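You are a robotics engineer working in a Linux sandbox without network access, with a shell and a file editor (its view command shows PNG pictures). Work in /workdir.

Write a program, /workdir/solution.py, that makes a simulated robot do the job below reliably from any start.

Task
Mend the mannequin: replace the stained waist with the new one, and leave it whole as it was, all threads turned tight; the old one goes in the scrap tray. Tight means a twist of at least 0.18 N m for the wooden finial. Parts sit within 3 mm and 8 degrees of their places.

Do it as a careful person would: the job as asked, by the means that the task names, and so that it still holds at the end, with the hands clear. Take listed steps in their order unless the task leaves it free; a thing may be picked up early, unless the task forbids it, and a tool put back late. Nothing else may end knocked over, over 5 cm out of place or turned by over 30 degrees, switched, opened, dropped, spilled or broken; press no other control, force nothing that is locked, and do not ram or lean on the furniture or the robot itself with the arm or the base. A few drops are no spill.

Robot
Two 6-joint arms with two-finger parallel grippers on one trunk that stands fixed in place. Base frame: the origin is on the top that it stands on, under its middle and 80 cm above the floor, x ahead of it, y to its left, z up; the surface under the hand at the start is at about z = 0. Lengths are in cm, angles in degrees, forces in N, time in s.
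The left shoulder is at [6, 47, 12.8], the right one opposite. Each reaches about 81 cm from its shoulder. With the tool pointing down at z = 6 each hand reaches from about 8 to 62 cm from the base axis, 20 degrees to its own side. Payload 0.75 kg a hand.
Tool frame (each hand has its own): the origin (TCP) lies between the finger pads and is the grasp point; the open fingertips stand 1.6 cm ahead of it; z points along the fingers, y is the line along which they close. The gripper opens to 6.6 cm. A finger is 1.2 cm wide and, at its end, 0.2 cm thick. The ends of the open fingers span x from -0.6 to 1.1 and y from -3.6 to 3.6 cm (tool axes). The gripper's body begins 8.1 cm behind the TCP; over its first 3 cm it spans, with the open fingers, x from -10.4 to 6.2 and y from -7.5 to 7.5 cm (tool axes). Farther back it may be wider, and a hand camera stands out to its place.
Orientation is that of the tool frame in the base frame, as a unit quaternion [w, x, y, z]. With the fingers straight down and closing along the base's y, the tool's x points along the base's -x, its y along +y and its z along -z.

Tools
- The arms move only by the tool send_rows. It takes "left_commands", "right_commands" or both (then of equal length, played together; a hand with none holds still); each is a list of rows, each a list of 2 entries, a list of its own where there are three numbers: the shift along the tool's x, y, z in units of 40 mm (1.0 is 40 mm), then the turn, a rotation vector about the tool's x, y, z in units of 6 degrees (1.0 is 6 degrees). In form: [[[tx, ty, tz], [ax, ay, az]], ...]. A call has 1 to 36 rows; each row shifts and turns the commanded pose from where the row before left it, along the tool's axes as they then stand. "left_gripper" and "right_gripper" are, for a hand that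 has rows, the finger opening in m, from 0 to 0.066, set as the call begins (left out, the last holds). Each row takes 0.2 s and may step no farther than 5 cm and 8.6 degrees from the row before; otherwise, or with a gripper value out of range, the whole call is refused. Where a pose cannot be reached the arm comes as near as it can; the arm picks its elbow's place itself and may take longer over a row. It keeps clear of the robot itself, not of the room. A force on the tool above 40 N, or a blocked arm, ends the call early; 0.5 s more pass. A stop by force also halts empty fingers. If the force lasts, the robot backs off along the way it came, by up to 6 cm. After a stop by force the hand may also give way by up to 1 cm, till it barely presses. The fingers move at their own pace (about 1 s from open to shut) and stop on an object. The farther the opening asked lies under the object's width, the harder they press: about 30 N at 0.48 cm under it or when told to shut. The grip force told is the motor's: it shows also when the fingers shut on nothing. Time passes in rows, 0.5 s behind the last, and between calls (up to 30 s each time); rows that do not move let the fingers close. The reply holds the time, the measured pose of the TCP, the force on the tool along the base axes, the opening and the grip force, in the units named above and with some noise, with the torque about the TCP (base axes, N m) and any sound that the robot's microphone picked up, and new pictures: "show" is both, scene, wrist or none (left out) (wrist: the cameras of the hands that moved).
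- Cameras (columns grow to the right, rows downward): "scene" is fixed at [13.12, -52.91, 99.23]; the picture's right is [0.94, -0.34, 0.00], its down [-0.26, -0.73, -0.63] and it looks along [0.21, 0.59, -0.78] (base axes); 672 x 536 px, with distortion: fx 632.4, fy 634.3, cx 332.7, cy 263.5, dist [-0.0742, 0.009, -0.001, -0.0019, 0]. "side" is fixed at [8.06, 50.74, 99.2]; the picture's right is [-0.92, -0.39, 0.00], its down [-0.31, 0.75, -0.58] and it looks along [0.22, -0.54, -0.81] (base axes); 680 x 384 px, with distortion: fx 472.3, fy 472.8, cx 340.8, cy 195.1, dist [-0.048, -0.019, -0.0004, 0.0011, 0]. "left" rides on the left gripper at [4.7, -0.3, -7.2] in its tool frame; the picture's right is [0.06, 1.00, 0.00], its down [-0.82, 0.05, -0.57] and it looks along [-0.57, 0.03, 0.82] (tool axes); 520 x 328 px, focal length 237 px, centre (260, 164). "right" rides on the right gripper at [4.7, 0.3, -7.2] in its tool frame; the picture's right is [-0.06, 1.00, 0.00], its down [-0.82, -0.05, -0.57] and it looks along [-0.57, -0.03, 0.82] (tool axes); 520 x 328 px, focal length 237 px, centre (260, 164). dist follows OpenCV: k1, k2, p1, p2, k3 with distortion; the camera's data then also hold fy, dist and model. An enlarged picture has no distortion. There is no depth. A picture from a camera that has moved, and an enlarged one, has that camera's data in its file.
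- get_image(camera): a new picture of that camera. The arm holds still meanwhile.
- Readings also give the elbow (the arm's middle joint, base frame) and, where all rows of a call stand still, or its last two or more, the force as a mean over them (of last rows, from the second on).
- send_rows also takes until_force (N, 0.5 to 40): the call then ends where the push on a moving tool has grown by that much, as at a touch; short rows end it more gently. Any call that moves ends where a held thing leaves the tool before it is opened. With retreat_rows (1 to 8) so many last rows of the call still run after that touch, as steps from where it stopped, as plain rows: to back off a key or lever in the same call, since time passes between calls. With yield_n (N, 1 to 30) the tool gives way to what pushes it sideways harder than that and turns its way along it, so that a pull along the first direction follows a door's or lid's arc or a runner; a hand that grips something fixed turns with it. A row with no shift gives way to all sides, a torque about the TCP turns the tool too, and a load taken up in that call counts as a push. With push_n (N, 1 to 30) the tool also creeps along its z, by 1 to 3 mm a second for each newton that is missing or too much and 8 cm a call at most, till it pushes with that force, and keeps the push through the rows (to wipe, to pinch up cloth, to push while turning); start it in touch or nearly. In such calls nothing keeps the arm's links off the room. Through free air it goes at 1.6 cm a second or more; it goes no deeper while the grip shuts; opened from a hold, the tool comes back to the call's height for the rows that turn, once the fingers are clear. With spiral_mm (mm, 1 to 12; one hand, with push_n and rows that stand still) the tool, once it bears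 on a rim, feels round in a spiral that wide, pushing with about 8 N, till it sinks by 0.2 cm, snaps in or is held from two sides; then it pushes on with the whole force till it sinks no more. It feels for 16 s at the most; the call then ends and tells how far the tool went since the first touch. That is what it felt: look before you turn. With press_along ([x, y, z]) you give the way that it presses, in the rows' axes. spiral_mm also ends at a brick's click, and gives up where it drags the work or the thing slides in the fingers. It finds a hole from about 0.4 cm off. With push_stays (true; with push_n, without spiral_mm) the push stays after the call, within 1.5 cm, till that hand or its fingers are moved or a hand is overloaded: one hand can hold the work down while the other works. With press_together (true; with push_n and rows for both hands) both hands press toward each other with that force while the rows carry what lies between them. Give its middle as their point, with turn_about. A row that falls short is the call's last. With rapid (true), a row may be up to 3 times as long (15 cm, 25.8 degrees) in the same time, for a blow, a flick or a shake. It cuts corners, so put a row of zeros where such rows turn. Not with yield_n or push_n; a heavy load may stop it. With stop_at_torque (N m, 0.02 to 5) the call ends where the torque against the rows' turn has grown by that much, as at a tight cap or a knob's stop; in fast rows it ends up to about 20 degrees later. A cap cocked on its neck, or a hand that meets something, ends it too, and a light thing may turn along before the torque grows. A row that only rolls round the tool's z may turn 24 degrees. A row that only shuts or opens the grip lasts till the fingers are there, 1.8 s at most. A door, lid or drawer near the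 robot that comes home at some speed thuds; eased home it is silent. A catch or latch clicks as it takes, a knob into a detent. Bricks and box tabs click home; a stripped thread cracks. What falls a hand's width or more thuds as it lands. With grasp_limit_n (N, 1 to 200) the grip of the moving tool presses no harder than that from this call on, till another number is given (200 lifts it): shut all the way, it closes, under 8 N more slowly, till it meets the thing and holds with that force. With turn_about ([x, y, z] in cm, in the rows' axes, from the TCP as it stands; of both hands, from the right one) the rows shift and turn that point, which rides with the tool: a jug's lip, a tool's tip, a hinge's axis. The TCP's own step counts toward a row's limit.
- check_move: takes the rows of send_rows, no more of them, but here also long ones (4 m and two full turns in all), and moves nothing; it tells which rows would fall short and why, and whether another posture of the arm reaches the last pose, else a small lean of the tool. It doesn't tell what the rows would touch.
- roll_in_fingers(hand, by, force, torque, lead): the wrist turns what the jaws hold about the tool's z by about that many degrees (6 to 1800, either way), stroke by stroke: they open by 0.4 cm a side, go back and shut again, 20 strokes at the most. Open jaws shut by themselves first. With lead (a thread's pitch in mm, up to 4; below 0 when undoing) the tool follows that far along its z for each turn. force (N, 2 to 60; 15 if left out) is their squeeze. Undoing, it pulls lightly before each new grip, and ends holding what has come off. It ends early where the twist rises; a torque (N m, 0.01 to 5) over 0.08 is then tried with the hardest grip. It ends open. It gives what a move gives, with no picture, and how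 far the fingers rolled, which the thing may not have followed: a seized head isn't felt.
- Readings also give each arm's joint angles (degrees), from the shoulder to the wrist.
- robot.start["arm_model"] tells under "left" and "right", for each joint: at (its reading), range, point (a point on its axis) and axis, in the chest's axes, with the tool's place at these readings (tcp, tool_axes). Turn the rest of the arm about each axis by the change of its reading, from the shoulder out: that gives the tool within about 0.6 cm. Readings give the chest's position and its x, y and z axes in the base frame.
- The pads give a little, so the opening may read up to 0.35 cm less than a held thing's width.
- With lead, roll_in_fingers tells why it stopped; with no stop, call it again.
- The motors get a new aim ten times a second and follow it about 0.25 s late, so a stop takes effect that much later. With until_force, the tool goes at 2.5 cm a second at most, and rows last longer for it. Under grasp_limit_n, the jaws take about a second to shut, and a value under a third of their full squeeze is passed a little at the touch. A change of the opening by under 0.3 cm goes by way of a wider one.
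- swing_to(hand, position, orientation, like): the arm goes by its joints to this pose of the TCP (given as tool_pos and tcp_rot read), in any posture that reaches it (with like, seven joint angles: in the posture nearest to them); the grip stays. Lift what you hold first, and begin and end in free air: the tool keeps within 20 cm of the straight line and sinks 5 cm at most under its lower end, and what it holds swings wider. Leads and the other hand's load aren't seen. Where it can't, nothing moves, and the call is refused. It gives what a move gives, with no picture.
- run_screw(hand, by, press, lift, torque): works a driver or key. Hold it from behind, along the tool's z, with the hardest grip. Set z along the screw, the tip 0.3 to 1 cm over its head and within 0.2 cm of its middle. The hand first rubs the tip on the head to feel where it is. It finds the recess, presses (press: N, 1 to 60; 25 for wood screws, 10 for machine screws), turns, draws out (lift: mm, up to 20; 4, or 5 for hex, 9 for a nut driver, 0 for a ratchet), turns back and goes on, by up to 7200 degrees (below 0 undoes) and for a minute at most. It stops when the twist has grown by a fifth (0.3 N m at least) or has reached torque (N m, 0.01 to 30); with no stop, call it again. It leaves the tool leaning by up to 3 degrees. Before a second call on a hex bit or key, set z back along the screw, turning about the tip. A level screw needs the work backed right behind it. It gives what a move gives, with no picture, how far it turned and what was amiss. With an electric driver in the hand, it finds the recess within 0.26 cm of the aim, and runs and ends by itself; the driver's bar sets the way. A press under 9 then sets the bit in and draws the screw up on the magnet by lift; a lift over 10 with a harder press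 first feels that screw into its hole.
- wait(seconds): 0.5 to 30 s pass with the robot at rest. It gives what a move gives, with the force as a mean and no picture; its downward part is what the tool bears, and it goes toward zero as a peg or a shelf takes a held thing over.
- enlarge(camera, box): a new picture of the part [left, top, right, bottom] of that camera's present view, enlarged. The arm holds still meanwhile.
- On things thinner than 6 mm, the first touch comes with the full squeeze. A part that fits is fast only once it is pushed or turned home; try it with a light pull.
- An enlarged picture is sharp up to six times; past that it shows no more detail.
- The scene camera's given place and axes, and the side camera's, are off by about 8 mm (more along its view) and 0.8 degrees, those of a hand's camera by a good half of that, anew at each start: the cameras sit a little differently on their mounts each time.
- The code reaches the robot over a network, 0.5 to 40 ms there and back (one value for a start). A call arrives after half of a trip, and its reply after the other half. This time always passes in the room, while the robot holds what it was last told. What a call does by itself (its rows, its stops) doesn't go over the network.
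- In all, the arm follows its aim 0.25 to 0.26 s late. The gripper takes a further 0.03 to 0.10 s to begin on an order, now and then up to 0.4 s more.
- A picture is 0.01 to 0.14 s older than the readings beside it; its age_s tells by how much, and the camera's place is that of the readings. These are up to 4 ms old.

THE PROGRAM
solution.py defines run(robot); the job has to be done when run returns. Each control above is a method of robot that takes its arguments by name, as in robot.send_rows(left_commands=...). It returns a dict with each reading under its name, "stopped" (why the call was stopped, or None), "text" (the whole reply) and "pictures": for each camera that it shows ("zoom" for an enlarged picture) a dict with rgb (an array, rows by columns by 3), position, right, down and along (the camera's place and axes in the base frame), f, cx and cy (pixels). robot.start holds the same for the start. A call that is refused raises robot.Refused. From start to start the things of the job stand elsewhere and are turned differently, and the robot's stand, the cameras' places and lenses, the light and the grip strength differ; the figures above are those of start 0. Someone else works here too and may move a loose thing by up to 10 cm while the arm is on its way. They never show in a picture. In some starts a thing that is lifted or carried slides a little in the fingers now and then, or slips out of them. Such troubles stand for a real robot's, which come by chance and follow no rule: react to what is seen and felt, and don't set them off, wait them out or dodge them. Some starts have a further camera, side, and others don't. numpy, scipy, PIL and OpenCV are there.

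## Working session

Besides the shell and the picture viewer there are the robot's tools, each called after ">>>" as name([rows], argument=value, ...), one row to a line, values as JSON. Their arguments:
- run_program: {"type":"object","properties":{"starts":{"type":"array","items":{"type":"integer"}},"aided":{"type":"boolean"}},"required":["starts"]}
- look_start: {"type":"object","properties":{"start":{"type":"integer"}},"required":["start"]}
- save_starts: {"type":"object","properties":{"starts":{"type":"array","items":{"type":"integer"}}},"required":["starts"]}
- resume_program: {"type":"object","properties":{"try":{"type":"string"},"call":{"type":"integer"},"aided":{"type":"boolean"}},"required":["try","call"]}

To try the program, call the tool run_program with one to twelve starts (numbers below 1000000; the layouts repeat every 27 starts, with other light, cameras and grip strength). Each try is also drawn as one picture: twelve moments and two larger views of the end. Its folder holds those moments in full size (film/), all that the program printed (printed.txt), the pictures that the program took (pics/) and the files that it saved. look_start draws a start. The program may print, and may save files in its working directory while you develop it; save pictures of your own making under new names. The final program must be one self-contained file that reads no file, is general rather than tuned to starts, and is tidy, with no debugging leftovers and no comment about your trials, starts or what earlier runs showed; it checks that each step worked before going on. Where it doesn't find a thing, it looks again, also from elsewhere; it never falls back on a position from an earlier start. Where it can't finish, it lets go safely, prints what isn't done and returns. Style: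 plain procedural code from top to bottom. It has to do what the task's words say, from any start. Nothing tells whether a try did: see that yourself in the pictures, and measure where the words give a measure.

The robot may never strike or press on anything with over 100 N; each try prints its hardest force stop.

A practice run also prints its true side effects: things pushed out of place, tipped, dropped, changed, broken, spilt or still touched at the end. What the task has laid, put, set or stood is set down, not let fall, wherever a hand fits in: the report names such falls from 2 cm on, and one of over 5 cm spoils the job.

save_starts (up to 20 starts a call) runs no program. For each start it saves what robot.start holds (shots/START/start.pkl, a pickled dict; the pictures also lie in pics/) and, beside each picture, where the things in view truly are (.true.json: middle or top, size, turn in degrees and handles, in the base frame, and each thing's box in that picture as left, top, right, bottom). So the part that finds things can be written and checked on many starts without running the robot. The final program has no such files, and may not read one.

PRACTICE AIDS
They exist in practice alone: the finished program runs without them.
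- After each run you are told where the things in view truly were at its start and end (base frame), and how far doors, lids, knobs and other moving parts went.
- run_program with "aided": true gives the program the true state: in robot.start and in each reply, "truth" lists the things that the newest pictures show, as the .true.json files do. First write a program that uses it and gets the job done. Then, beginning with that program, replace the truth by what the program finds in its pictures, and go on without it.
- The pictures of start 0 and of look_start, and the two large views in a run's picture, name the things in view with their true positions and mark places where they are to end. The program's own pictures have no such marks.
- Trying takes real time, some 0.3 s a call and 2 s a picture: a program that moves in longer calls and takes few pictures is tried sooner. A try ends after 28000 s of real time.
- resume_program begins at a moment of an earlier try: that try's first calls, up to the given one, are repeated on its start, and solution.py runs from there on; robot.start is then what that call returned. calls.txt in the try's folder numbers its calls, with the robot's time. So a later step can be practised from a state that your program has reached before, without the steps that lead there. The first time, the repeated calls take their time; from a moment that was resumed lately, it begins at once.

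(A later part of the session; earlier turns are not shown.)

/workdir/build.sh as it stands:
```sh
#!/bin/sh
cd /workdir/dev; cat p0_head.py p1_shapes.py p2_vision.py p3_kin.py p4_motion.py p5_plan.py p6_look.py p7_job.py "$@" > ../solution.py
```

```bash
cd /workdir && cat dev/p6_look.py
```

```text
# ---------------------------------------------------------------- looking

CAMERAS = {}  # for each fixed camera, the correction to its given pose
LEAST_SCORE = 0.36


def middle_of(name):
    return (14 if name == "stand" else SHAPES[name]["size"][2] / 2) * UP


def in_hand(hand):
    """The fingers and what they hold, as solids that may hide other things."""
    arm, tool = ARMS[hand], tool_of(hand)
    held = [(SHAPES[arm["held"][0]], tool @ arm["held"][1])] if arm["held"] else []
    return [({"opening": arm["opening"]}, tool)] + held


def take_view(robot, camera):
    view = view_of(note(robot.get_image(camera=camera))["pictures"][camera])
    if camera in ARMS:
        view["frame"], view["white"] = tool_of(camera) @ ARMS[camera]["mount"], ARMS[camera]["white"]
    else:
        view["frame"] = CAMERAS[camera] @ view["frame"]
        view["white"] = table_white(view)
    return view


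def enlarged(robot, camera, view, point, radius):
    """A closer picture of what lies round a point of the camera's view."""
    middle, half = project(view, point), max(45, radius * pixels_per_cm(view, point))
    corners = np.clip([middle - half, middle + half], 0, view["size"])
    picture = robot.enlarge(camera=camera, box=[int(value) for value in corners.ravel()])["pictures"]["zoom"]
    return {**view_of(picture), "white": view["white"], "frame": view["frame"]}


def calibrate(robot, hand):
    """Finds how the hand's camera sits on its mount, from where it shows the fingers against the table."""
    arm, side = ARMS[hand], SIDE[hand]
    for place, bearing in (([24, 38 * side, 33], -25), ([30, 40 * side, 35], -40), ([20, 40 * side, 35], -10)):
        travel(robot, hand, tool_pose(place, bearing * side, 0))
        view = {**take_view(robot, hand), "frame": arm["mount"]}
        frame, score, _ = locate([view], [(fingers(arm["opening"]), np.eye(4))], [np.eye(4)],
                                 [0.35, 0.35, 0.35, 0.3, 0.3, 0.3], arm["mount"][:3, 3], tries=25)
        if score > 0.75:
            arm["mount"] = inverse(frame) @ arm["mount"]
            return
    raise Setback("the " + hand + " camera does not show its fingers")


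def likely_places(view, name):
    """The places on the table where the view shows a patch of a thing's colour and size, the best first."""
    known = np.zeros(view["size"][::-1], np.uint8)
    for shape, frame in solids(name):
        if "rings" in shape:
            points = surface(shape, np.arange(len(shape["rings"]))[:, None], np.arange(0, 6.3, 0.3)) * [1.1, 1.1, 1]
            pixels = project(view, carry(frame, points.reshape(-1, 3))).round().astype(np.int32)
            cv2.fillConvexPoly(known, cv2.convexHull(pixels), 1)
    circle = np.array([turn([0, 0, angle])[:, 0] for angle in range(0, 360, 15)])
    far_side = np.outer(circle @ (TABLE.mean(0) - view["frame"][:3, 3]) > 0, UP)
    worth = []
    for shape, place in body_of(name):
        if "colour" in shape:
            length, depth, height = shape["size"]
            colours = colour_map(view, shape["colour"]) * (1 - known)
            worth.append(0)
            for radius, weight in ((0.4 * depth, 0.3), (0.85 * depth, 0.7), (length + 0.6, -0.7)):
                pixels = project(view, TABLE[:, None] + carry(place, radius * circle + height * far_side))
                worth[-1] += weight * (sample(colours, pixels) * in_picture(view, pixels)).mean(1)
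    worth, places = cv2.GaussianBlur(np.mean(worth, 0).reshape(TABLE_GRID), (0, 0), 0.8).ravel(), []
    while worth.max() > 0.15 and len(places) < 4:
        places.append(TABLE[np.argmax(worth)])
        worth[np.linalg.norm(TABLE - places[-1], axis=1) < length + 3] = 0
    return places


def faced_by_tape(view, name, frame):
    """The pose with its front where the black tape is; None if the view shows neither front nor back."""
    flip = upright(0, 0, 0, 180)
    frame = frame @ flip if carry(inverse(frame), view["frame"][:3, 3])[1] > 0 else frame
    points, directions, kinds, _ = body_lines(view, body_of(name), frame, solids(name))
    tape = kinds == TAPE
    if tape.sum() < 8:
        return None
    pixels, tangents = line_pixels(view, frame, points[tape], directions[tape])
    scale = pixels_per_cm(view, carry(frame, middle_of(name)))
    strength = line_evidence(view, pixels, tangents, kinds[tape], scale, int(0.3 * scale) + 2)[2]
    return frame if np.median(strength.max(1)) > 0.7 else frame @ flip


def find_front(robot, name):
    """Looks at a broad side of a thing with a hand's camera, to tell its front from its back."""
    frame, middle = THINGS[name], carry(THINGS[name], middle_of(name))
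    hand, tool = best_pose(SIDE, [backed(tool_pose(middle, yaw_of(frame) + side + aside, lean), 14)
                                  for aside in (0, 35, -35) for lean in (40, 20) for side in (90, -90)])
    make_room_for(robot, hand)
    travel(robot, hand, tool)
    view = take_view(robot, hand)
    seen, score, _ = locate([view], body_of(name), [frame], [1.2, 1.2, 1, 3, 3, 5], middle_of(name),
                            solids(name) + in_hand(hand))
    faced = faced_by_tape(view, name, seen) if score > LEAST_SCORE else None
    if faced is None:
        raise Setback("the front of the " + name + " cannot be told from its back")
    if faced[:3, 0] @ frame[:3, 0] < 0:
        THINGS[name] = frame @ upright(0, 0, 0, 180)


def spot(robot, camera, name):
    """Searches a camera's view for a thing; gives its pose and the enlarged view, or None."""
    view, best = take_view(robot, camera), (LEAST_SCORE, None)
    radius, play = {"stand": (18, 1.2), "tray": (14, 2)}.get(name, (8.5, 1))
    for place in likely_places(view, name):
        close = enlarged(robot, camera, view, place + middle_of(name), radius)
        yaws = [0] if name == "finial" else range(0, 180 if name == "tray" else 360, 15)
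        frame, score, _ = locate([close], body_of(name), [upright(*place, yaw) for yaw in yaws],
                                 [play, play, 0.6, 1, 1, 6], middle_of(name), solids(name), tries=4, rivals=4)
        best = max(best, (score, (frame, close)), key=lambda entry: entry[0])
        if score > LEAST_SCORE + 0.2:
            break
    return best[1]


def find(robot, name):
    """Searches the table for a thing: with the fixed cameras, then from above with the hands' cameras."""
    overviews = [(hand, tool_pose([x, 18 * side, 38], bearing * side, 5))
                 for x, bearing in ((22, -30), (38, -75)) for hand, side in SIDE.items()]
    for camera, tool in [(camera, None) for camera in CAMERAS] + overviews:
        make_room_for(robot, camera)
        if tool is not None:
            travel(robot, camera, tool)
        found = spot(robot, camera, name)
        if found:
            frame, close = found
            faced = frame if name in ("tray", "finial") else faced_by_tape(close, name, frame)
            frame = levelled(frame if faced is None else faced, middle_of(name))
            sight = carry(frame, middle_of(name)) - close["frame"][:3, 3]
            height = np.clip(frame[2, 3], 0, 1 if name in SEAT else 0)
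            THINGS[name] = shifted(frame, sight * (height - frame[2, 3]) / sight[2])
            if faced is None:
                find_front(robot, name)
            return
    raise Setback("the " + name + " is nowhere to be seen")


def register_cameras(robot):
    """Corrects the fixed cameras' poses so that they all show the stand in the same place."""
    for camera in CAMERAS:
        stand = THINGS["stand"]
        close = enlarged(robot, camera, take_view(robot, camera), carry(stand, middle_of("stand")), 18)
        seen, score, _ = locate([close], body_of("stand"), [stand], [1.5, 1.5, 1.5, 0.6, 0.6, 1], middle_of("stand"))
        if score > LEAST_SCORE:
            CAMERAS[camera] = stand @ inverse(seen) @ CAMERAS[camera]


def bare_table(robot):
    """For each place on the table, how far round it the fixed cameras show nothing but the bare top."""
    make_room_for(robot, None)
    bare = np.zeros(len(TABLE), bool)
    for camera in CAMERAS:
        view = take_view(robot, camera)
        pixels = project(view, TABLE[None])
        bare |= (sample(cv2.medianBlur(colour_map(view, "bare"), 5), pixels)[0] > 0.4) & in_picture(view, pixels[0])
    grid = np.pad(bare.reshape(TABLE_GRID), 1).astype(np.uint8)
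    return cv2.distanceTransform(grid, cv2.DIST_L2, 5)[1:-1, 1:-1].ravel()


def look_at_stand(robot, hand, without=None):
    """Corrects the arm's error from where its camera shows the mannequin, but for one part; gives the view."""
    arm, stand, view, tool = ARMS[hand], THINGS["stand"], take_view(robot, hand), tool_of(hand)
    slopes = np.stack([offset(tool_of(hand, 0.01 * axis), tool) / 0.01 for axis in np.eye(9)], 1)
    doubt = arm["doubt"] + np.diag(ERROR_DRIFT ** 2)
    expected = slopes @ doubt @ slopes.T
    spread = np.sqrt(np.diag(expected)) + np.repeat([0.2, 0.6], 3)
    others = solids("stand") + in_hand(hand) + ([(SHAPES[without], frame_of(without))] if without else [])
    seen, score, noise = locate([view], body_of("stand", without), [stand], spread,
                                carry(inverse(stand), tool[:3, 3]), others)
    if score < LEAST_SCORE:
        raise Setback("the mannequin is not where it was")
    gain = doubt @ slopes.T @ np.linalg.inv(expected + noise + np.diag(np.repeat([0.03, 0.2], 3) ** 2))
    arm["error"] = arm["error"] + gain @ offset(stand @ inverse(seen) @ tool, tool)
    arm["doubt"] = doubt - gain @ slopes @ doubt
    view["frame"] = stand @ inverse(seen) @ view["frame"]
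    return view


def measure_height(robot, hand, name):
    """Measures how high a part sits on the post; gives its height above its seat."""
    view = look_at_stand(robot, hand, name)
    seen, score, _ = locate([view], body_of(name), [frame_of(name)], [0.06, 0.06, 0.4, 0.7, 0.7, 2], middle_of(name),
                            solids(name) + in_hand(hand))
    if score < LEAST_SCORE:
        raise Setback("the " + name + " is not on the post")
    STACK[name] = seen[2, 3] - THINGS["stand"][2, 3]
    return STACK[name] - SEAT[name]


def look_at(robot, hand, name, spread=0.8):
    """Brings the hand's knowledge of a thing's pose up to date."""
    if name in STACK:
        look_at_stand(robot, hand)
        return
    view = take_view(robot, hand)
    seen, score, _ = locate([view], body_of(name), [THINGS[name]], np.array([1, 1, 0.8, 2, 2, 6]) * spread,
                            middle_of(name), solids(name) + in_hand(hand))
    if score < LEAST_SCORE or tilt_of(seen) > 8:
        raise Setback("the " + name + " is not where it was")
    THINGS[name] = levelled(seen, middle_of(name))


def look_in_hand(robot, hand):
    """Measures how the held part sits between the fingers."""
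    arm, view, tool = ARMS[hand], take_view(robot, hand), tool_of(hand)
    name, place = arm["held"]
    view["frame"] = inverse(place) @ arm["mount"]
    seen, score, _ = locate([view], body_of(name), [np.eye(4)], [0.3, 0.1, 0.3, 1, 4, 2], GRIP_HEIGHT[name] * UP,
                            [({"opening": arm["opening"]}, inverse(place))])
    if score < LEAST_SCORE:
        raise Setback("the " + name + " is not in the hand")
    arm["held"] = name, place @ seen


def acquaint(robot, hand):
    """Lets the arm learn its error by looking at the mannequin from two sides."""
    place = THINGS["stand"][:3, 3]
    radial = heading(place - shoulder_of(hand))
    make_room_for(robot, hand)
    for height, side in ((19, 1), (25, -1)):
        tools = [backed(tool_pose(place + height * UP, radial + side * aside, lean), 13)
                 for lean in (45, 32, 58) for aside in (35, 50, 20)]
        travel(robot, hand, best_pose([hand], tools)[1])
        look_at_stand(robot, hand)
```

```bash
cd /workdir && cat dev/p7_job.py dev/x.py dev/e9.py
```

```text
# ---------------------------------------------------------------- taking and setting parts

GRIP_FORCE = 20


def approach(robot, hand, name, grip):
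    """Brings the open fingers round a part, looking at it on the way."""
    make_room_for(robot, hand)
    travel(robot, hand, backed(frame_of(name) @ grip, HOVER))
    look_at(robot, hand, name)
    if not usable([(hand, 45, grip)], frame_of(name), obstacles(name)):
        raise Setback("the " + name + " has to be taken from another side")
    for distance in (HOVER - 1, 3.5):
        glide(robot, hand, backed(frame_of(name) @ grip, distance))
    look_at(robot, hand, name, 0.3)
    settle(robot, hand, frame_of(name) @ grip, 1)


def grasp(robot, hand, name, force):
    rings = SHAPES[name]["rings"]
    set_grip(robot, hand, 0, force)
    if not -0.7 < ARMS[hand]["opening"] - 2 * np.interp(GRIP_HEIGHT[name], rings[:, 0], rings[:, 2]) < 0.6:
        raise Setback("the fingers did not close on the " + name)


def holding(hand, frame):
    """The tool's pose that puts the held part at this pose."""
    return frame @ inverse(ARMS[hand]["held"][1])


def part_pose(hand):
    return tool_of(hand) @ ARMS[hand]["held"][1]


def pick(robot, hand, name, grip):
    approach(robot, hand, name, grip)
    frame = frame_of(name)
    grasp(robot, hand, name, GRIP_FORCE)
    place = inverse(tool_of(hand)) @ frame
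    place[1, 3] -= carry(place @ grip, PAD)[1]
    ARMS[hand]["held"] = name, place
    THINGS.pop(name, None)
    STACK.pop(name, None)
    for higher in [shifted(frame, UP)] + between(shifted(frame, UP), raised(frame), 4):
        glide(robot, hand, holding(hand, higher), 0.8)
    look_in_hand(robot, hand)


def lower(robot, hand, goal, heights, limit=5):
    """Lowers the held part through these heights above the goal till it bears on something; gives its height."""
    pushes = []
    for height in heights:
        glide(robot, hand, holding(hand, shifted(goal, height * UP)), 0.8)
        push, now = ARMS[hand]["force"][2], part_pose(hand)[2, 3] - goal[2, 3]
        if pushes and (push > np.median(pushes) + limit or now > height + 0.6):
            break
        pushes.append(push)
    return now


def release(robot, hand):
    """Lets go of the held part where it stands and draws the hand back."""
    name, frame = ARMS[hand]["held"][0], part_pose(hand)
    if over_post(frame):
        STACK[name] = frame[2, 3] - THINGS["stand"][2, 3]
    else:
        THINGS[name] = levelled(frame, middle_of(name))
    ARMS[hand]["held"] = None
    tool = tool_of(hand)
    set_grip(robot, hand, FULLY_OPEN)
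    for distance in (2.5, HOVER):
        glide(robot, hand, backed(tool, distance))


def put_down(robot, hand, goal):
    name = ARMS[hand]["held"][0]
    travel(robot, hand, holding(hand, raised(goal)))
    look_in_hand(robot, hand)
    lower(robot, hand, goal, [5, 2.5, 1.2, 0.7, 0.3, -0.1, -0.5, -0.9, -1.3])
    release(robot, hand)
    look_at(robot, hand, name)


def sight_post(robot, hand, goal):
    """Looks at the post past the held part, from the one side and from the other."""
    above = holding(hand, raised(goal))
    along, across = unit(above[:3, 2] * [1, 1, 0]), above[:3, 1]
    for side in (1, -1):
        tools = [shifted(above, side * aside * across - back * along - UP) for back, aside in ((7, 8.5), (3, 7))]
        travel(robot, hand, best_pose([hand], tools)[1])
        look_at_stand(robot, hand)


def put_on_post(robot, hand, goal):
    """Threads the held part over the stud and guides it down to its seat."""
    name, entry = ARMS[hand]["held"][0], POST_TOP - goal[2, 3]
    sight_post(robot, hand, goal)
    travel(robot, hand, holding(hand, raised(goal)))
    across = tool_of(hand)[:3, 1]
    for aside in (0, 0, 0.2, -0.2, 0, 0.4, -0.4):
        look_in_hand(robot, hand)
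        if name == "finial":
            glide(robot, hand, holding(hand, shifted(goal, (entry + 2) * UP)))
            look_at_stand(robot, hand)
        heights = entry + np.array([1.3, 0.7, 0.3, 0, -0.25, -0.5])
        if lower(robot, hand, shifted(goal, aside * across), heights, 4) < entry - 0.3:
            break
        glide(robot, hand, holding(hand, raised(goal)))
    else:
        raise Setback("the " + name + " does not go onto the post")
    heights = [height for height in np.r_[entry - np.arange(0.9, 2.5, 0.5), np.arange(entry - 3.5, 0.9, -1.5)] if height > 0.7]
    height = lower(robot, hand, goal, heights + [0.4, 0.1, -0.2, -0.5][2 * (name == "finial"):], 9)
    release(robot, hand)
    if abs(measure_height(robot, hand, name) + SEAT[name] - goal[2, 3]) > 0.3:
        raise Setback("the " + name + " is not down on its seat")
    STACK[name] = goal[2, 3]


def seats(name):
    if name == "finial":
        return [THINGS["stand"] @ upright(0, 0, SEAT[name] + THREAD_LENGTH, yaw) for yaw in range(0, 360, 15)]
    return [THINGS["stand"] @ upright(0, 0, SEAT[name], 0)]


def tray_places():
    return [THINGS["tray"] @ upright(0, 0, 0.4, yaw) for yaw in range(0, 360, 30)]


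# ---------------------------------------------------------------- the finial's thread

THREAD_LENGTH, THREAD_PITCH = 0.6, 0.1
TURNING_OPEN = 4.6


def finial_grip(bearing):
    return tool_pose(frame_of("finial")[:3, 3] + GRIP_HEIGHT["finial"] * UP, bearing, 20)


def turning_range():
    """The hand that can swing round the finial best, with the least and the greatest bearing of its strokes."""
    choices, blocks = [], obstacles("finial")
    for hand in SIDE:
        radial = heading(THINGS["stand"][:3, 3] - shoulder_of(hand))
        for half in range(20, 66, 5):
            tools = [finial_grip(radial + share * half) for share in (-1, -0.5, 0, 0.5, 1)]
            rating = ease(hand, tools + [backed(tools[2], HOVER)], blocks)
            choices.append((min(rating, 8) * half + rating, hand, radial - half, radial + half))
    return max(choices)[1:]


def sweep(robot, hand, start, end, **options):
    """Swings the hand round the finial's axis."""
    bearings = np.linspace(start, end, int(np.ceil(abs(end - start) / 7)) + 1)[1:]
    return follow(robot, hand, [posture_for(hand, finial_grip(bearing)) for bearing in bearings], **options)


def take_hold(robot, hand, bearing, force):
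    """Swings the open fingers round the finial to this bearing and shuts them."""
    now = bearing + wrap(heading(tool_of(hand)[:3, 2]) - bearing)
    if abs(now - bearing) > 5:
        expect_free(sweep(robot, hand, now, bearing))
    if gap(tool_of(hand), finial_grip(bearing))[0] > 0.15:
        glide(robot, hand, finial_grip(bearing))
    grasp(robot, hand, "finial", force)


def comes_off(robot, hand, bearing):
    """Tries with a light pull whether the finial has left its thread."""
    take_hold(robot, hand, bearing, 4)
    start, height = tool_of(hand), STACK["finial"]
    glide(robot, hand, shifted(start, 0.5 * UP), 0.3)
    STACK["finial"] += 0.3
    free = measure_height(robot, hand, "finial") > height - SEAT["finial"] + 0.2
    glide(robot, hand, start, 0.3)
    STACK["finial"] = height
    set_grip(robot, hand, TURNING_OPEN)
    return free


def unscrew(robot):
    hand, low, high = turning_range()
    middle = (low + high) / 2
    approach(robot, hand, "finial", inverse(frame_of("finial")) @ finial_grip(middle))
    rise, force = 0, 200
    for _ in range(14):
        for _ in range(4):
            take_hold(robot, hand, low, force)
            expect_free(sweep(robot, hand, low, high, learn=False))
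            set_grip(robot, hand, TURNING_OPEN)
            force = 10
        before, rise = rise, measure_height(robot, hand, "finial")
        if rise > THREAD_LENGTH - 0.08 and comes_off(robot, hand, middle):
            set_grip(robot, hand, FULLY_OPEN)
            glide(robot, hand, backed(tool_of(hand), HOVER))
            return
        if rise < min(before + 0.03, THREAD_LENGTH / 2):
            force = 200
    raise Setback("the finial does not come off")


# ---------------------------------------------------------------- the job

def survey(robot):
    THINGS.clear()
    STACK.clear()
    STACK.update({name: height for name, height in SEAT.items() if name != "new waist"})
    CAMERAS.clear()
    CAMERAS.update({camera: np.eye(4) for camera in ("scene", "side") if camera in robot.start["pictures"]})
    set_up_arms(robot)
    for hand in SIDE:
        set_grip(robot, hand, FULLY_OPEN)
        calibrate(robot, hand)
    find(robot, "stand")
    register_cameras(robot)
    for hand in SIDE:
        acquaint(robot, hand)
    find(robot, "tray")
    find(robot, "new waist")



import pickle,time,sys,traceback
np.set_printoptions(precision=2, suppress=True, linewidth=200)
TRUTH={'t':0}; LOG=[]; CALLS=[0]; OUT=open('log.txt','w'); PICS=[0]
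def say(*a): print('[%d t%.0f]'%(CALLS[0],TRUTH['t']),*a,file=OUT,flush=True)
NAMES={'mannequin stand':'stand','hip section':'hip','stained waist':'stained waist','waist':'new waist','bust section':'bust','shoulder section':'shoulder','neck section':'neck','wooden finial':'finial','scrap tray':'tray','spare part board':'board'}
def absorb(r):
    if 't' in r: TRUTH['t']=r['t']
    t=r.get('truth')
    if isinstance(t,dict): t=t['things']
    for e in t or []:
        if 'centre' in e and e['name'] in NAMES: TRUTH[NAMES[e['name']]]=dict(e,when=CALLS[0])
    if r.get('stopped') or 'out of reach' in r.get('text',''): say('   STOPPED',r.get('stopped'),[l for l in r['text'].split('\n') if 'sound' in l or 'reach' in l or 'hear' in l])
    else:
        for l in r.get('text','').split('\n'):
            if any(w in l for w in('sound','thud','click','crack','heard')): say('   >>',l)
    return r
class Spy:
    def __init__(s,r): s.r=r; s.start=r.start; s.Refused=r.Refused; absorb(r.start)
    def __getattr__(s,n):
        def f(**k): CALLS[0]+=1; return absorb(getattr(s.r,n)(**k))
        return f
def tell(*names): return ' | '.join('%s%s %s y%s t%s'%(n,'' if TRUTH[n]['when']>=CALLS[0]-1 else '(old)',TRUTH[n]['centre'],TRUTH[n]['yaw'],TRUTH[n]['tilt']) for n in names if n in TRUTH)
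def keep(view,tag,**kw): LOG.append(dict(tag=tag,call=CALLS[0],view={k:(v if k!='rgb' else (v-20).astype(np.uint8)) for k,v in view.items() if k!='planes'},**kw))
def save(): pickle.dump({'log':LOG,'arms':ARMS,'things':THINGS,'stack':STACK,'cameras':CAMERAS},open('log.pkl','wb'))
_locate=locate
def locate(views,body,priors,spread,pivot,others=(),**k):
    t=time.process_time(); r=_locate(views,body,priors,spread,pivot,others,**k); f=sys._getframe(1); tag=f.f_code.co_name; L=f.f_locals
    pr=min(priors,key=lambda p:gap(p,r[0])[1]); pv=np.array(pivot,float); name=L.get('name','stand'); who=L.get('hand',L.get('camera'))
    say('   #%d'%len(LOG),tag,who,name,'%.2f'%r[1],carry(r[0],pv)-carry(pr,pv),offset(r[0],pr)[3:].round(1),'%.1fs'%(time.process_time()-t),tell(name) if tag!='look_at_stand' else tell('stand'))
    keep(views[0],tag,body=body,prior=pr,priors=priors,seen=r[0],score=r[1],others=others,spread=spread,pivot=pv,name=name,who=who,truth=dict(TRUTH),joints=ARMS[who]['joints'] if who in ARMS else None)
    return r
_glide=glide
def glide(robot,hand,goal,*a,**k):
    try: _glide(robot,hand,goal,*a,**k)
    finally:
        A=ARMS[hand]; say('      glide',sys._getframe(1).f_code.co_name,'z%.1f'%goal[2,3],offset(tool_of(hand),goal)[:3],'%.1f'%gap(tool_of(hand),goal)[1],'F',A['force'],'g',A['opening'])
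def _traced(name,show=lambda a,r:r):
    f=globals()[name]
    def g(*a,**k):
        r=f(*a,**k); say(name,*[x for x in a if isinstance(x,str)],'->',show(a,r)); return r
    globals()[name]=g
_traced('find',lambda a,r:(THINGS[a[1]][:3,3],round(yaw_of(THINGS[a[1]])),tell(a[1])))
_traced('plan_leg',lambda a,r:(r[0][:2],r[1][:3,3],round(yaw_of(r[1]))))
_traced('grasp',lambda a,r:ARMS[a[1]]['opening'])
_traced('acquaint',lambda a,r:ARMS[a[1]]['error'])
_traced('faced_by_tape',lambda a,r:None if r is None else round(yaw_of(r)))
for _n in('measure_height','comes_off','turning_range','lower'): _traced(_n)
def move(robot,name,goals):
    for leg in range(3):
        (hand,lean,grip),goal=plan_leg(name,goals,bare_table(robot))
        pick(robot,hand,name,grip)
        if name=='finial' and not goals and 'side' in CAMERAS:
            try:
                c=take_view(robot,'scene')['frame'][:3,3]; P=np.array([28,14*SIDE[hand],36.]); b=heading(c-P)
                _,T=best_pose([hand],[tool_pose(P,b+d,l) for l in(125,115,105) for d in(0,30,-30,60,-60,90,-90)]); T0=tool_of(hand); travel(robot,hand,T)
                for cam in CAMERAS: keep(enlarged(robot,cam,take_view(robot,cam),part_pose(hand)[:3,3],3),'under')
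                travel(robot,hand,T0)
            except Setback as e: say('skip',e)
        (put_on_post if over_post(goal) else put_down)(robot,hand,goal)
        if not goals or any(goal is g for g in goals): break
def screw_test(robot):
    hand,low,high=turning_range(); arm=ARMS[hand]; save()
    approach(robot,hand,'finial',inverse(frame_of('finial'))@finial_grip((low+high)/2))
    for k in range(32):
        take_hold(robot,hand,high,10); T0=arm['torque'][2]
        STACK['finial']-=.1; r=sweep(robot,hand,high,low,learn=False,stop_at_torque=.12); STACK['finial']+=.1-.03
        take_view(robot,hand); say('stroke',k,r,round(high-heading(tool_of(hand)[:3,2])),'Tz',T0,arm['torque'][2],arm['force'],tell('finial','stand'))
        if r and STACK['finial']<SEAT['finial']+.1: break
        set_grip(robot,hand,TURNING_OPEN)
        if k%2: measure_height(robot,hand,'finial')
    else: return
    set_grip(robot,hand,TURNING_OPEN); b=(low+high)/2+25; take_hold(robot,hand,b,200)
    for k in range(12):
        sweep(robot,hand,b,b-3,learn=False); b-=3; take_view(robot,hand); say('tighten',k,round(wrap(heading(tool_of(hand)[:3,2])-b),1),arm['torque'],arm['force'],tell('finial','stand'))
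    set_grip(robot,hand,FULLY_OPEN); glide(robot,hand,backed(tool_of(hand),HOVER))
def run(robot):
    robot=Spy(robot)
    try:
        survey(robot); unscrew(robot)
        for name in('finial','neck','shoulder','bust'): move(robot,name,[])
        move(robot,'stained waist',tray_places())
        for name in('new waist','bust','shoulder','neck','finial'): move(robot,name,seats(name))
        screw_test(robot); make_room_for(robot,None)
    except Exception: say(traceback.format_exc()); print(traceback.format_exc()[-200:])
    save()
```

```bash
cd /workdir && ./build.sh x.py e9.py && python3 -c "import ast;ast.parse(open('solution.py').read())" && cat dev/mock.py dev/vis.py mont.py
```

```text
# kinematic dry run of the planner over the layouts
import sys; sys.path.insert(0,'/workdir/dev')
__file__='/workdir/dev/vis.py'; exec(open(__file__).read())
import time
exec(compile(open('/workdir/dev/p7_job.py').read(),'p7','exec'))
N=[0]
def follow(robot,hand,path,learn=True,**kw):
    if any(j is None for j in path): return 'out of reach'
    if min(map(leeway,path))<-6: print('   LIMIT',hand,min(path,key=leeway))
    ARMS[hand]['joints']=path[-1]; N[0]+=len(path)+6
def set_grip(*a,**k): pass
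def grasp(*a): pass
def look_at(*a): pass
def look_in_hand(*a): pass
def look_at_stand(*a): pass
def lower(robot,hand,goal,heights): glide(robot,hand,holding(hand,goal))
def one(i,seed=0):
    s,T=shot(i); g=np.random.default_rng(i+100*seed); THINGS.clear(); STACK.clear(); STACK.update({n:z for n,z in SEAT.items() if n!='new waist'})
    for h in SIDE: ARMS[h]={'joints':joints_for(h,pose(s[h+'_tool_pos'],q2R(s[h+'_tcp_rot']))),'error':np.r_[g.normal(size=6)*[1,1,1,2,1.5,2],0,0,0],'held':None}
    for h in SIDE: travel(None,h,tool_pose([24,38*SIDE[h],33],-25*SIDE[h],0))
    make_room_for(None,None)
    for n,tn in(('stand','mannequin stand'),('tray','scrap tray'),('new waist','waist')):
        c=T[tn]['centre']; THINGS[n]=upright(c[0],c[1],c[2]-2 if n=='new waist' else 0,T[tn]['yaw'])
    b=T.get('spare part board',{'centre':[36,-15]})['centre']
    def bare_map():
        bare=~((abs(TABLE[:,0]-b[0])<6.5)&(abs(TABLE[:,1]-b[1])<7.5))&(distances(TABLE+.5*UP,obstacles())>1)&(TABLE[:,1]>-33)
        v=view_of(s['pictures']['scene'])
        if seed: bare&=~hidden(TABLE,v['frame'][:3,3],solids())&in_picture(v,project(v,TABLE))
        return cv2.distanceTransform(np.pad(bare.reshape(TABLE_GRID),1).astype(np.uint8),cv2.DIST_L2,5)[1:-1,1:-1].ravel()
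    def shove(name):
        for _ in range(100):
            a=g.uniform(0,6.3); F=shifted(THINGS[name],g.uniform(4,10)*np.array([np.cos(a),np.sin(a),0]))@upright(0,0,0,g.uniform(-30,30))
            if distances(F[None,:3,3]+UP*.5,obstacles(name))[0]>SHAPES[name]['size'][0]+.5 and 14<F[0,3]<52: THINGS[name]=F; return
    for h in SIDE: acquaint(None,h)
    h,lo,hi=turning_range(); o=['turn %s %d'%(h[0],hi-lo)]
    def move(name,goals):
        for leg in range(3):
            t=time.time(); (hand,lean,grip),goal=plan_leg(name,goals,bare_map()); e0=usable([(hand,lean,grip)],frame_of(name),obstacles(name))[0][0]; e1=usable([(hand,lean,grip)],goal,obstacles(name))[0][0]
            o.append('%s:%s%d(%d,%d)'%(name[:3],hand[0],lean,e0,e1)+('' if over_post(goal) else '@%d,%d'%tuple(goal[:2,3]))+('[%.0fs]'%(time.time()-t) if time.time()-t>3 else ''))
            pick(None,hand,name,grip); put_down(None,hand,goal)
            if not goals or any(goal is x for x in goals): return
    try:
        for n in('finial','neck','shoulder','bust'): move(n,[])
        move('stained waist',tray_places())
        for n in('new waist','bust','shoulder','neck','finial'):
            if seed and g.random()<(.7 if n=='new waist' else .2): shove(n); o.append('*')
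            move(n,[THINGS['stand']@upright(0,0,SEAT[n],y) for y in (range(0,360,45) if n=='finial' else [0])])
        make_room_for(None,None)
    except Setback as e: o.append('FAILED '+str(e))
    print(i,N[0],*o,flush=True); N[0]=0
if __name__=='__main__':
    for i in range(int(sys.argv[1]),int(sys.argv[2])): one(i,int(sys.argv[3]) if len(sys.argv)>3 else 0)
import os
_d=os.path.dirname(__file__)
for _f in ('p0_head','p1_shapes','p2_vision','p3_kin','p4_motion','p5_plan','p6_look'): exec(compile(open(f'{_d}/{_f}.py').read(),_f,'exec'))
import sys; sys.path.insert(0,_d); sys.path.insert(0,_d+'/..')
from off import load
from mont import mont
import pickle,json,glob
np.set_printoptions(precision=2, suppress=True, linewidth=170)
def draw(view,body,frame,others=(),im=None,k=1):
    if im is None: im=cv2.resize((view['rgb'][:,:,::-1]-20).astype(np.uint8),None,fx=k,fy=k,interpolation=cv2.INTER_CUBIC)
    p,d,kd,_=body_lines(view,body,frame,others)
    for u,c in zip(project(view,carry(frame,p)),kd):
        cv2.circle(im,tuple(np.round(((u+.5)*k-.5)*16).astype(int)),14,[(0,255,0),(255,255,0),(255,0,255),(0,0,255)][c],-1,cv2.LINE_AA,4)
    return im
def whole(names=("base","hip","waist","bust","shoulder","neck","finial")): return [(SHAPES[n],pose([0,0,FOOT[n]])) for n in names]
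def q2R(q): return Rotation.from_quat([q[1],q[2],q[3],q[0]]).as_matrix()
def shot(i):
    s=pickle.load(open(f'{_d}/../shots/{i}/start.pkl','rb')); T={}
    for c in ['scene','side','left','right']:
        for t in json.load(open(f'{_d}/../shots/{i}/pics/000_{c}.true.json'))['things']:
            if 'centre' in t: T.setdefault(t['name'],t)
    return s,T
def whole(names=("base","hip","stained","bust","shoulder","neck","finial")): return [(SHAPES[n],pose([0,0,FOOT[n]])) for n in names]
def rview(run,name,cam=None):
    """picture of a run, with the white of its camera"""
    v=view_of(load(f'{_d}/../runs/{run}/pics/{name}.png'))
    if cam is None:
        cam=name.split('_')[1]
        if cam=='zoom':
            cs={c:load(f'{_d}/../runs/{run}/pics/000_{c}.png') for c in('scene','side') if os.path.exists(f'{_d}/../runs/{run}/pics/000_{c}.png')}
            m=[c for c in cs if np.linalg.norm(cs[c]['position']-v['frame'][:3,3])<.1]
            cam=m[0] if m else 'right'
    v['white']=table_white(view_of(load(f'{_d}/../runs/{run}/pics/000_{cam}.png'))); v['cam']=cam
    return v

def thaw(v):
    v=dict(v); rgb=v['rgb'].astype(np.float32)+(20 if v['rgb'].dtype==np.uint8 else 0); v['rgb']=rgb; v['planes']=np.log(rgb)@PLANES; return v
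import sys,cv2,numpy as np,os
def mont(files,out,cols=3,w=None,labels=None):
    ims=[cv2.imread(f) if isinstance(f,str) else f for f in files]
    W=w or max(i.shape[1] for i in ims)
    ims=[cv2.resize(i,(W,int(i.shape[0]*W/i.shape[1])),interpolation=cv2.INTER_AREA if W<i.shape[1] else cv2.INTER_CUBIC) for i in ims]
    H=max(i.shape[0] for i in ims)
    o=[]
    for k,(f,i) in enumerate(zip(files,ims)):
        c=np.zeros((H,W,3),np.uint8); c[:i.shape[0]]=i
        l=labels[k] if labels else (os.path.basename(f) if isinstance(f,str) else '')
        cv2.putText(c,l,(5,16),0,.5,(0,255,255),1); o.append(c)
    while len(o)%cols: o.append(np.zeros((H,W,3),np.uint8))
    cv2.imwrite(out,np.vstack([np.hstack(o[j:j+cols]) for j in range(0,len(o),cols)]))
if __name__=='__main__':
    mont(sys.argv[4:],sys.argv[1],int(sys.argv[2]),int(sys.argv[3]) or None)
```

>>> run_program(starts=[6,7,8,9,10,12], aided=true)

```text
start 6: the program ran to its end; ended at 893 s after 472 calls; force stops 0; side effects: df finial is still touched; picture: runs/014_start6/film.png
truly, at the start (base frame, cm): mannequin stand middle [32.0, -4.0, 13.0], turned -90.0 degrees; hip section middle [32.0, -4.0, 7.8], turned -90.0 degrees; waist middle [21.6, -17.3, 2.0], turned 165.0 degrees; bust section middle [31.8, -4.0, 17.3], turned -90.0 degrees; shoulder section middle [32.0, -4.0, 21.2], turned -90.0 degrees; neck section middle [32.0, -4.0, 23.7], turned -90.0 degrees; wooden finial middle [32.0, -4.0, 26.5], turned -90.0 degrees; stained waist middle [32.0, -4.0, 12.8], turned -90.0 degrees; scrap tray top [36.0, 18.0, 0.4], turned -90.0 degrees; yellow tailor chalk middle [37.6, -56.2, 0.4], turned -70.0 degrees; green tape measure middle [25.6, -61.0, 0.2], its own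 corners [[21.7, -54.7, 0.0], [27.1, -51.8, 0.0], [25.3, -52.3, 0.0], [19.9, -55.3, 0.0]], 97% lying open; curved ruler middle [47.7, 42.6, 0.1], turned -97.0 degrees; pattern weight middle [38.0, -68.0, 2.0], turned -90.0 degrees; spare part board middle [36.0, -25.0, 0.7], turned -90.0 degrees; scrap tray middle [36.0, 18.0, 1.5], turned -90.0 degrees; pattern weight middle [40.0, -76.5, 2.0], turned -90.0 degrees
truly, at the end (base frame, cm): mannequin stand middle [32.0, -4.0, 13.0], turned -90.0 degrees; hip section middle [32.0, -4.0, 7.8], turned -90.0 degrees; waist middle [32.1, -3.9, 12.8], turned -90.0 degrees; bust section middle [31.8, -4.0, 17.3], turned -87.0 degrees; shoulder section middle [32.1, -4.0, 21.2], turned -90.0 degrees; neck section middle [32.1, -4.0, 23.7], turned -90.0 degrees; wooden finial middle [20.7, -3.0, 29.2], turned 11.0 degrees; stained waist middle [36.1, 18.2, 2.4], turned 0.0 degrees; scrap tray top [36.0, 18.0, 0.4], turned -90.0 degrees; curved ruler middle [47.7, 42.6, 0.1], turned -97.0 degrees; scrap tray middle [36.0, 18.0, 1.5], turned -90.0 degrees; spare part board middle [36.0, -25.0, 0.7], turned -90.0 degrees
ot, hand)
    ~~~~~~~~~~~~~^^^^^^^^^^^^^
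  File "solution.py", line 1095, in look_at_stand
    raise Setback("the mannequin is not where it was")
<run_path>.Setback: the mannequin is not where it was

start 7: the program ran to its end; ended at 970 s after 554 calls; force stops 1, the hardest at 40 N; side effects: df finial is still touched; picture: runs/014_start7/film.png
truly, at the start (base frame, cm): mannequin stand middle [32.0, 1.0, 13.0], turned -90.0 degrees; hip section middle [32.0, 1.0, 7.8], turned -90.0 degrees; waist middle [23.4, -12.1, 2.0], turned -10.0 degrees; bust section middle [31.8, 1.0, 17.3], turned -90.0 degrees; shoulder section middle [32.0, 1.0, 21.2], turned -90.0 degrees; neck section middle [32.0, 1.0, 23.7], turned -90.0 degrees; wooden finial middle [32.0, 1.0, 26.5], turned -90.0 degrees; stained waist middle [32.0, 1.0, 12.8], turned -90.0 degrees; scrap tray top [36.0, 23.0, 0.4], turned -90.0 degrees; yellow tailor chalk middle [37.6, -51.2, 0.4], turned -70.0 degrees; green tape measure middle [25.6, -56.0, 0.2], its own corners [[21.7, -49.7, 0.0], [27.1, -46.8, 0.0], [25.3, -47.3, 0.0], [19.9, -50.3, 0.0]], 97% lying open; curved ruler middle [47.7, 47.6, 0.1], turned -97.0 degrees; pattern weight middle [38.0, -63.0, 2.0], turned -90.0 degrees; scrap tray middle [36.0, 23.0, 1.5], turned -90.0 degrees; pattern weight middle [40.0, -71.5, 2.0], turned -90.0 degrees; spare part board middle [36.7, -19.1, 0.7], turned -91.0 degrees
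truly, at the end (base frame, cm): mannequin stand middle [32.0, 1.0, 13.0], turned -90.0 degrees; hip section middle [32.0, 1.1, 7.8], turned -89.0 degrees; waist middle [32.0, 1.1, 12.8], turned -89.0 degrees; bust section middle [31.8, 1.1, 17.3], turned -91.0 degrees; shoulder section middle [32.0, 1.1, 21.2], turned -90.0 degrees; neck section middle [32.0, 1.1, 23.7], turned -90.0 degrees; wooden finial middle [31.9, 1.2, 30.2], turned -96.0 degrees; stained waist middle [36.3, 23.4, 2.4], turned 1.0 degrees; scrap tray top [36.0, 23.0, 0.4], turned -90.0 degrees; pattern weight middle [38.0, -63.0, 2.0], turned -90.0 degrees; yellow tailor chalk middle [37.6, -51.2, 0.4], turned -70.0 degrees; green tape measure middle [25.6, -56.0, 0.2], its own corners [[21.7, -49.7, 0.0], [27.1, -46.8, 0.0], [25.3, -47.3, 0.0], [19.9, -50.3, 0.0]], 97% lying open; pattern weight middle [40.0, -71.5, 2.0], turned -90.0 degrees; pattern weight middle [51.0, -70.0, 2.0], turned -90.0 degrees; spare part board middle [36.7, -19.1, 0.7], turned -91.0 degrees; scrap tray middle [36.0, 23.0, 1.5], turned -90.0 degrees
~~~~~~~~~~~~~^^^^^^^^^^^^^^^^^
  File "solution.py", line 1260, in put_on_post
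    raise Setback("the " + name + " does not go onto the post")
<run_path>.Setback: the finial does not go onto the post

start 8: the program ran to its end; ended at 783 s after 403 calls; force stops 0; side effects: none; picture: runs/014_start8/film.png
truly, at the start (base frame, cm): mannequin stand middle [28.2, -4.5, 13.0], turned -87.0 degrees; hip section middle [28.2, -4.5, 7.8], turned -87.0 degrees; waist middle [25.9, -21.4, 2.0], turned 102.0 degrees; bust section middle [27.9, -4.5, 17.3], turned -87.0 degrees; shoulder section middle [28.2, -4.5, 21.2], turned -87.0 degrees; neck section middle [28.2, -4.5, 23.7], turned -87.0 degrees; wooden finial middle [28.2, -4.5, 26.5], turned -87.0 degrees; stained waist middle [28.2, -4.5, 12.8], turned -87.0 degrees; scrap tray top [36.0, 18.0, 0.4], turned -90.0 degrees; yellow tailor chalk middle [37.6, -56.2, 0.4], turned -70.0 degrees; curved ruler middle [47.7, 42.6, 0.1], turned -97.0 degrees; green tape measure middle [25.6, -61.0, 0.2], its own corners [[21.7, -54.7, 0.0], [27.1, -51.8, 0.0], [25.3, -52.3, 0.0], [19.9, -55.3, 0.0]], 97% lying open; pattern weight middle [38.0, -68.0, 2.0], turned -90.0 degrees; spare part board middle [36.0, -25.0, 0.7], turned -90.0 degrees; scrap tray middle [36.0, 18.0, 1.5], turned -90.0 degrees; pattern weight middle [40.0, -76.5, 2.0], turned -90.0 degrees
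truly, at the end (base frame, cm): mannequin stand middle [28.2, -4.4, 13.0], turned -87.0 degrees; hip section middle [28.2, -4.4, 7.8], turned -83.0 degrees; waist middle [28.2, -4.4, 12.8], turned -83.0 degrees; bust section middle [28.0, -4.4, 17.3], turned -87.0 degrees; shoulder section middle [48.4, -2.1, 1.4], turned -90.0 degrees; neck section middle [16.0, 7.2, 1.1], turned -120.0 degrees; wooden finial middle [40.7, -16.2, 1.7], turned 74.0 degrees; stained waist middle [36.2, 18.4, 2.4], turned 0.0 degrees; scrap tray top [36.0, 18.0, 0.4], turned -90.0 degrees; curved ruler middle [47.7, 42.6, 0.1], turned -97.0 degrees; spare part board middle [34.7, -26.3, 0.7], turned -90.0 degrees; scrap tray middle [36.0, 18.0, 1.5], turned -90.0 degrees
 view = look_at_stand(robot, hand, name)
  File "solution.py", line 1095, in look_at_stand
    raise Setback("the mannequin is not where it was")
<run_path>.Setback: the mannequin is not where it was

start 9: the program ran to its end; ended at 492 s after 219 calls; force stops 0; side effects: df shoulder is still touched; picture: runs/014_start9/film.png
truly, at the start (base frame, cm): mannequin stand middle [22.2, -4.6, 13.0], turned -95.0 degrees; hip section middle [22.2, -4.6, 7.8], turned -95.0 degrees; waist middle [37.1, -12.0, 2.0], turned -84.0 degrees; bust section middle [22.0, -4.6, 17.3], turned -95.0 degrees; shoulder section middle [22.2, -4.6, 21.2], turned -95.0 degrees; neck section middle [22.2, -4.6, 23.7], turned -95.0 degrees; wooden finial middle [22.2, -4.6, 26.5], turned -95.0 degrees; stained waist middle [22.2, -4.6, 12.8], turned -95.0 degrees; scrap tray top [34.9, 17.4, 0.4], turned -90.0 degrees; yellow tailor chalk middle [37.6, -56.2, 0.4], turned -70.0 degrees; green tape measure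 middle [25.6, -61.0, 0.2], its own corners [[21.7, -54.7, 0.0], [27.1, -51.8, 0.0], [25.3, -52.3, 0.0], [19.9, -55.3, 0.0]], 97% lying open; curved ruler middle [47.7, 42.6, 0.1], turned -97.0 degrees; pattern weight middle [38.0, -68.0, 2.0], turned -90.0 degrees; spare part board middle [35.5, -24.8, 0.7], turned -83.0 degrees; scrap tray middle [34.9, 17.4, 1.5], turned -90.0 degrees; pattern weight middle [40.0, -76.5, 2.0], turned -90.0 degrees
truly, at the end (base frame, cm): mannequin stand middle [22.2, -4.6, 13.0], turned -94.0 degrees; hip section middle [22.2, -4.6, 7.8], turned -94.0 degrees; waist middle [37.1, -12.0, 2.0], turned -84.0 degrees; bust section middle [22.0, -4.6, 17.3], turned -94.0 degrees; shoulder section middle [18.9, -32.7, 3.8], turned -60.0 degrees; neck section middle [17.2, 12.9, 1.1], turned -120.0 degrees; wooden finial middle [27.0, -20.8, 1.7], turned 60.0 degrees; stained waist middle [22.2, -4.6, 12.8], turned -94.0 degrees; scrap tray top [34.9, 17.4, 0.4], turned -90.0 degrees; spare part board middle [36.3, -24.3, 0.7], turned -89.0 degrees; curved ruler middle [47.7, 42.6, 0.1], turned -97.0 degrees; green tape measure middle [25.6, -61.0, 0.2], its own corners [[21.7, -54.7, 0.0], [27.1, -51.8, 0.0], [25.3, -52.3, 0.0], [19.9, -55.3, 0.0]], 97% lying open; yellow tailor chalk middle [37.6, -56.2, 0.4], turned -70.0 degrees; pattern weight middle [38.0, -68.0, 2.0], turned -90.0 degrees; scrap tray middle [34.9, 17.4, 1.5], turned -90.0 degrees
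^^^^^^^^^^^^^^^^^^^^^^^^^^^^^^^^^^^^^^^^^^^^^
  File "solution.py", line 688, in expect_free
    raise Setback("the arm was stopped: " + stopped)
<run_path>.Setback: the arm was stopped: out of reach

start 10: the program ran to its end; ended at 1380 s after 728 calls; force stops 0; side effects: none; picture: runs/014_start10/film.png
truly, at the start (base frame, cm): mannequin stand middle [31.4, 5.6, 13.0], turned -87.0 degrees; hip section middle [31.4, 5.6, 7.8], turned -87.0 degrees; waist middle [34.8, -17.3, 2.9], turned 79.0 degrees; bust section middle [31.2, 5.5, 17.3], turned -87.0 degrees; shoulder section middle [31.4, 5.6, 21.2], turned -87.0 degrees; neck section middle [31.4, 5.6, 23.7], turned -87.0 degrees; wooden finial middle [31.4, 5.6, 26.5], turned -87.0 degrees; stained waist middle [31.4, 5.6, 12.8], turned -87.0 degrees; scrap tray top [36.0, 28.0, 0.4], turned -90.0 degrees; green tape measure middle [25.6, -51.0, 0.2], its own corners [[21.7, -44.7, 0.0], [27.1, -41.8, 0.0], [25.3, -42.3, 0.0], [19.9, -45.3, 0.0]], 97% lying open; yellow tailor chalk middle [37.6, -46.2, 0.4], turned -70.0 degrees; pattern weight middle [38.0, -58.0, 2.0], turned -90.0 degrees; curved ruler middle [47.7, 52.6, 0.1], turned -97.0 degrees; scrap tray middle [36.0, 28.0, 1.5], turned -90.0 degrees; pattern weight middle [40.0, -66.5, 2.0], turned -90.0 degrees; pattern weight middle [51.0, -65.0, 2.0], turned -90.0 degrees
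truly, at the end (base frame, cm): mannequin stand middle [31.4, 5.6, 13.0], turned -88.0 degrees; hip section middle [31.4, 5.6, 7.8], turned -86.0 degrees; waist middle [31.4, 5.6, 12.8], turned -85.0 degrees; bust section middle [31.2, 5.6, 17.3], turned -84.0 degrees; shoulder section middle [31.4, 5.6, 21.2], turned -88.0 degrees; neck section middle [31.4, 5.6, 23.7], turned -88.0 degrees; wooden finial middle [31.4, 5.6, 26.5], turned 60.0 degrees; stained waist middle [36.9, 28.3, 2.4], turned 0.0 degrees; scrap tray top [36.1, 27.9, 0.4], turned -90.0 degrees; pattern weight middle [38.0, -58.0, 2.0], turned -90.0 degrees; curved ruler middle [47.7, 52.6, 0.1], turned -97.0 degrees; yellow tailor chalk middle [37.6, -46.2, 0.4], turned -70.0 degrees; pattern weight middle [40.0, -66.5, 2.0], turned -90.0 degrees; green tape measure middle [25.6, -51.0, 0.2], its own corners [[21.7, -44.7, 0.0], [27.1, -41.8, 0.0], [25.3, -42.3, 0.0], [19.9, -45.3, 0.0]], 97% lying open; pattern weight middle [51.0, -65.0, 2.0], turned -90.0 degrees; scrap tray middle [36.1, 27.9, 1.5], turned -90.0 degrees

start 12: the program ran to its end; ended at 967 s after 547 calls; force stops 0; side effects: df finial is still touched; picture: runs/014_start12/film.png
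truly, at the start (base frame, cm): mannequin stand middle [29.7, 0.3, 13.0], turned -90.0 degrees; hip section middle [29.7, 0.3, 7.8], turned -90.0 degrees; waist middle [21.9, -20.7, 2.0], turned -78.0 degrees; bust section middle [29.4, 0.3, 17.3], turned -90.0 degrees; shoulder section middle [29.7, 0.3, 21.2], turned -90.0 degrees; neck section middle [29.7, 0.3, 23.7], turned -90.0 degrees; wooden finial middle [29.7, 0.3, 26.5], turned -90.0 degrees; stained waist middle [29.7, 0.3, 12.8], turned -90.0 degrees; scrap tray top [36.0, 23.0, 0.4], turned -90.0 degrees; yellow tailor chalk middle [37.6, -51.2, 0.4], turned -70.0 degrees; green tape measure middle [25.6, -56.0, 0.2], its own corners [[21.7, -49.7, 0.0], [27.1, -46.8, 0.0], [25.3, -47.3, 0.0], [19.9, -50.3, 0.0]], 97% lying open; curved ruler middle [47.7, 47.6, 0.1], turned -97.0 degrees; pattern weight middle [38.0, -63.0, 2.0], turned -90.0 degrees; scrap tray middle [36.0, 23.0, 1.5], turned -90.0 degrees; pattern weight middle [40.0, -71.5, 2.0], turned -90.0 degrees; spare part board middle [37.2, -18.8, 0.7], turned -88.0 degrees
truly, at the end (base frame, cm): mannequin stand middle [29.7, 0.3, 13.0], turned -90.0 degrees; hip section middle [29.7, 0.4, 7.8], turned -90.0 degrees; waist middle [29.7, 0.4, 12.8], turned -90.0 degrees; bust section middle [29.5, 0.4, 17.3], turned -92.0 degrees; shoulder section middle [29.7, 0.4, 21.2], turned -91.0 degrees; neck section middle [29.6, 0.4, 23.7], turned -90.0 degrees; wooden finial middle [29.4, 0.6, 30.0], turned 174.0 degrees; stained waist middle [36.2, 22.8, 2.4], turned -2.0 degrees; scrap tray top [36.0, 23.0, 0.4], turned -90.0 degrees; yellow tailor chalk middle [37.6, -51.2, 0.4], turned -70.0 degrees; pattern weight middle [38.0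, -63.0, 2.0], turned -90.0 degrees; green tape measure middle [25.6, -56.0, 0.2], its own corners [[21.7, -49.7, 0.0], [27.1, -46.8, 0.0], [25.3, -47.3, 0.0], [19.9, -50.3, 0.0]], 97% lying open; pattern weight middle [40.0, -71.5, 2.0], turned -90.0 degrees; pattern weight middle [51.0, -70.0, 2.0], turned -90.0 degrees; spare part board middle [37.2, -18.8, 0.7], turned -88.0 degrees; scrap tray middle [36.0, 23.0, 1.5], turned -90.0 degrees
~~~~~~~~~~~~~^^^^^^^^^^^^^^^^^
  File "solution.py", line 1260, in put_on_post
    raise Setback("the " + name + " does not go onto the post")
<run_path>.Setback: the finial does not go onto the post
```

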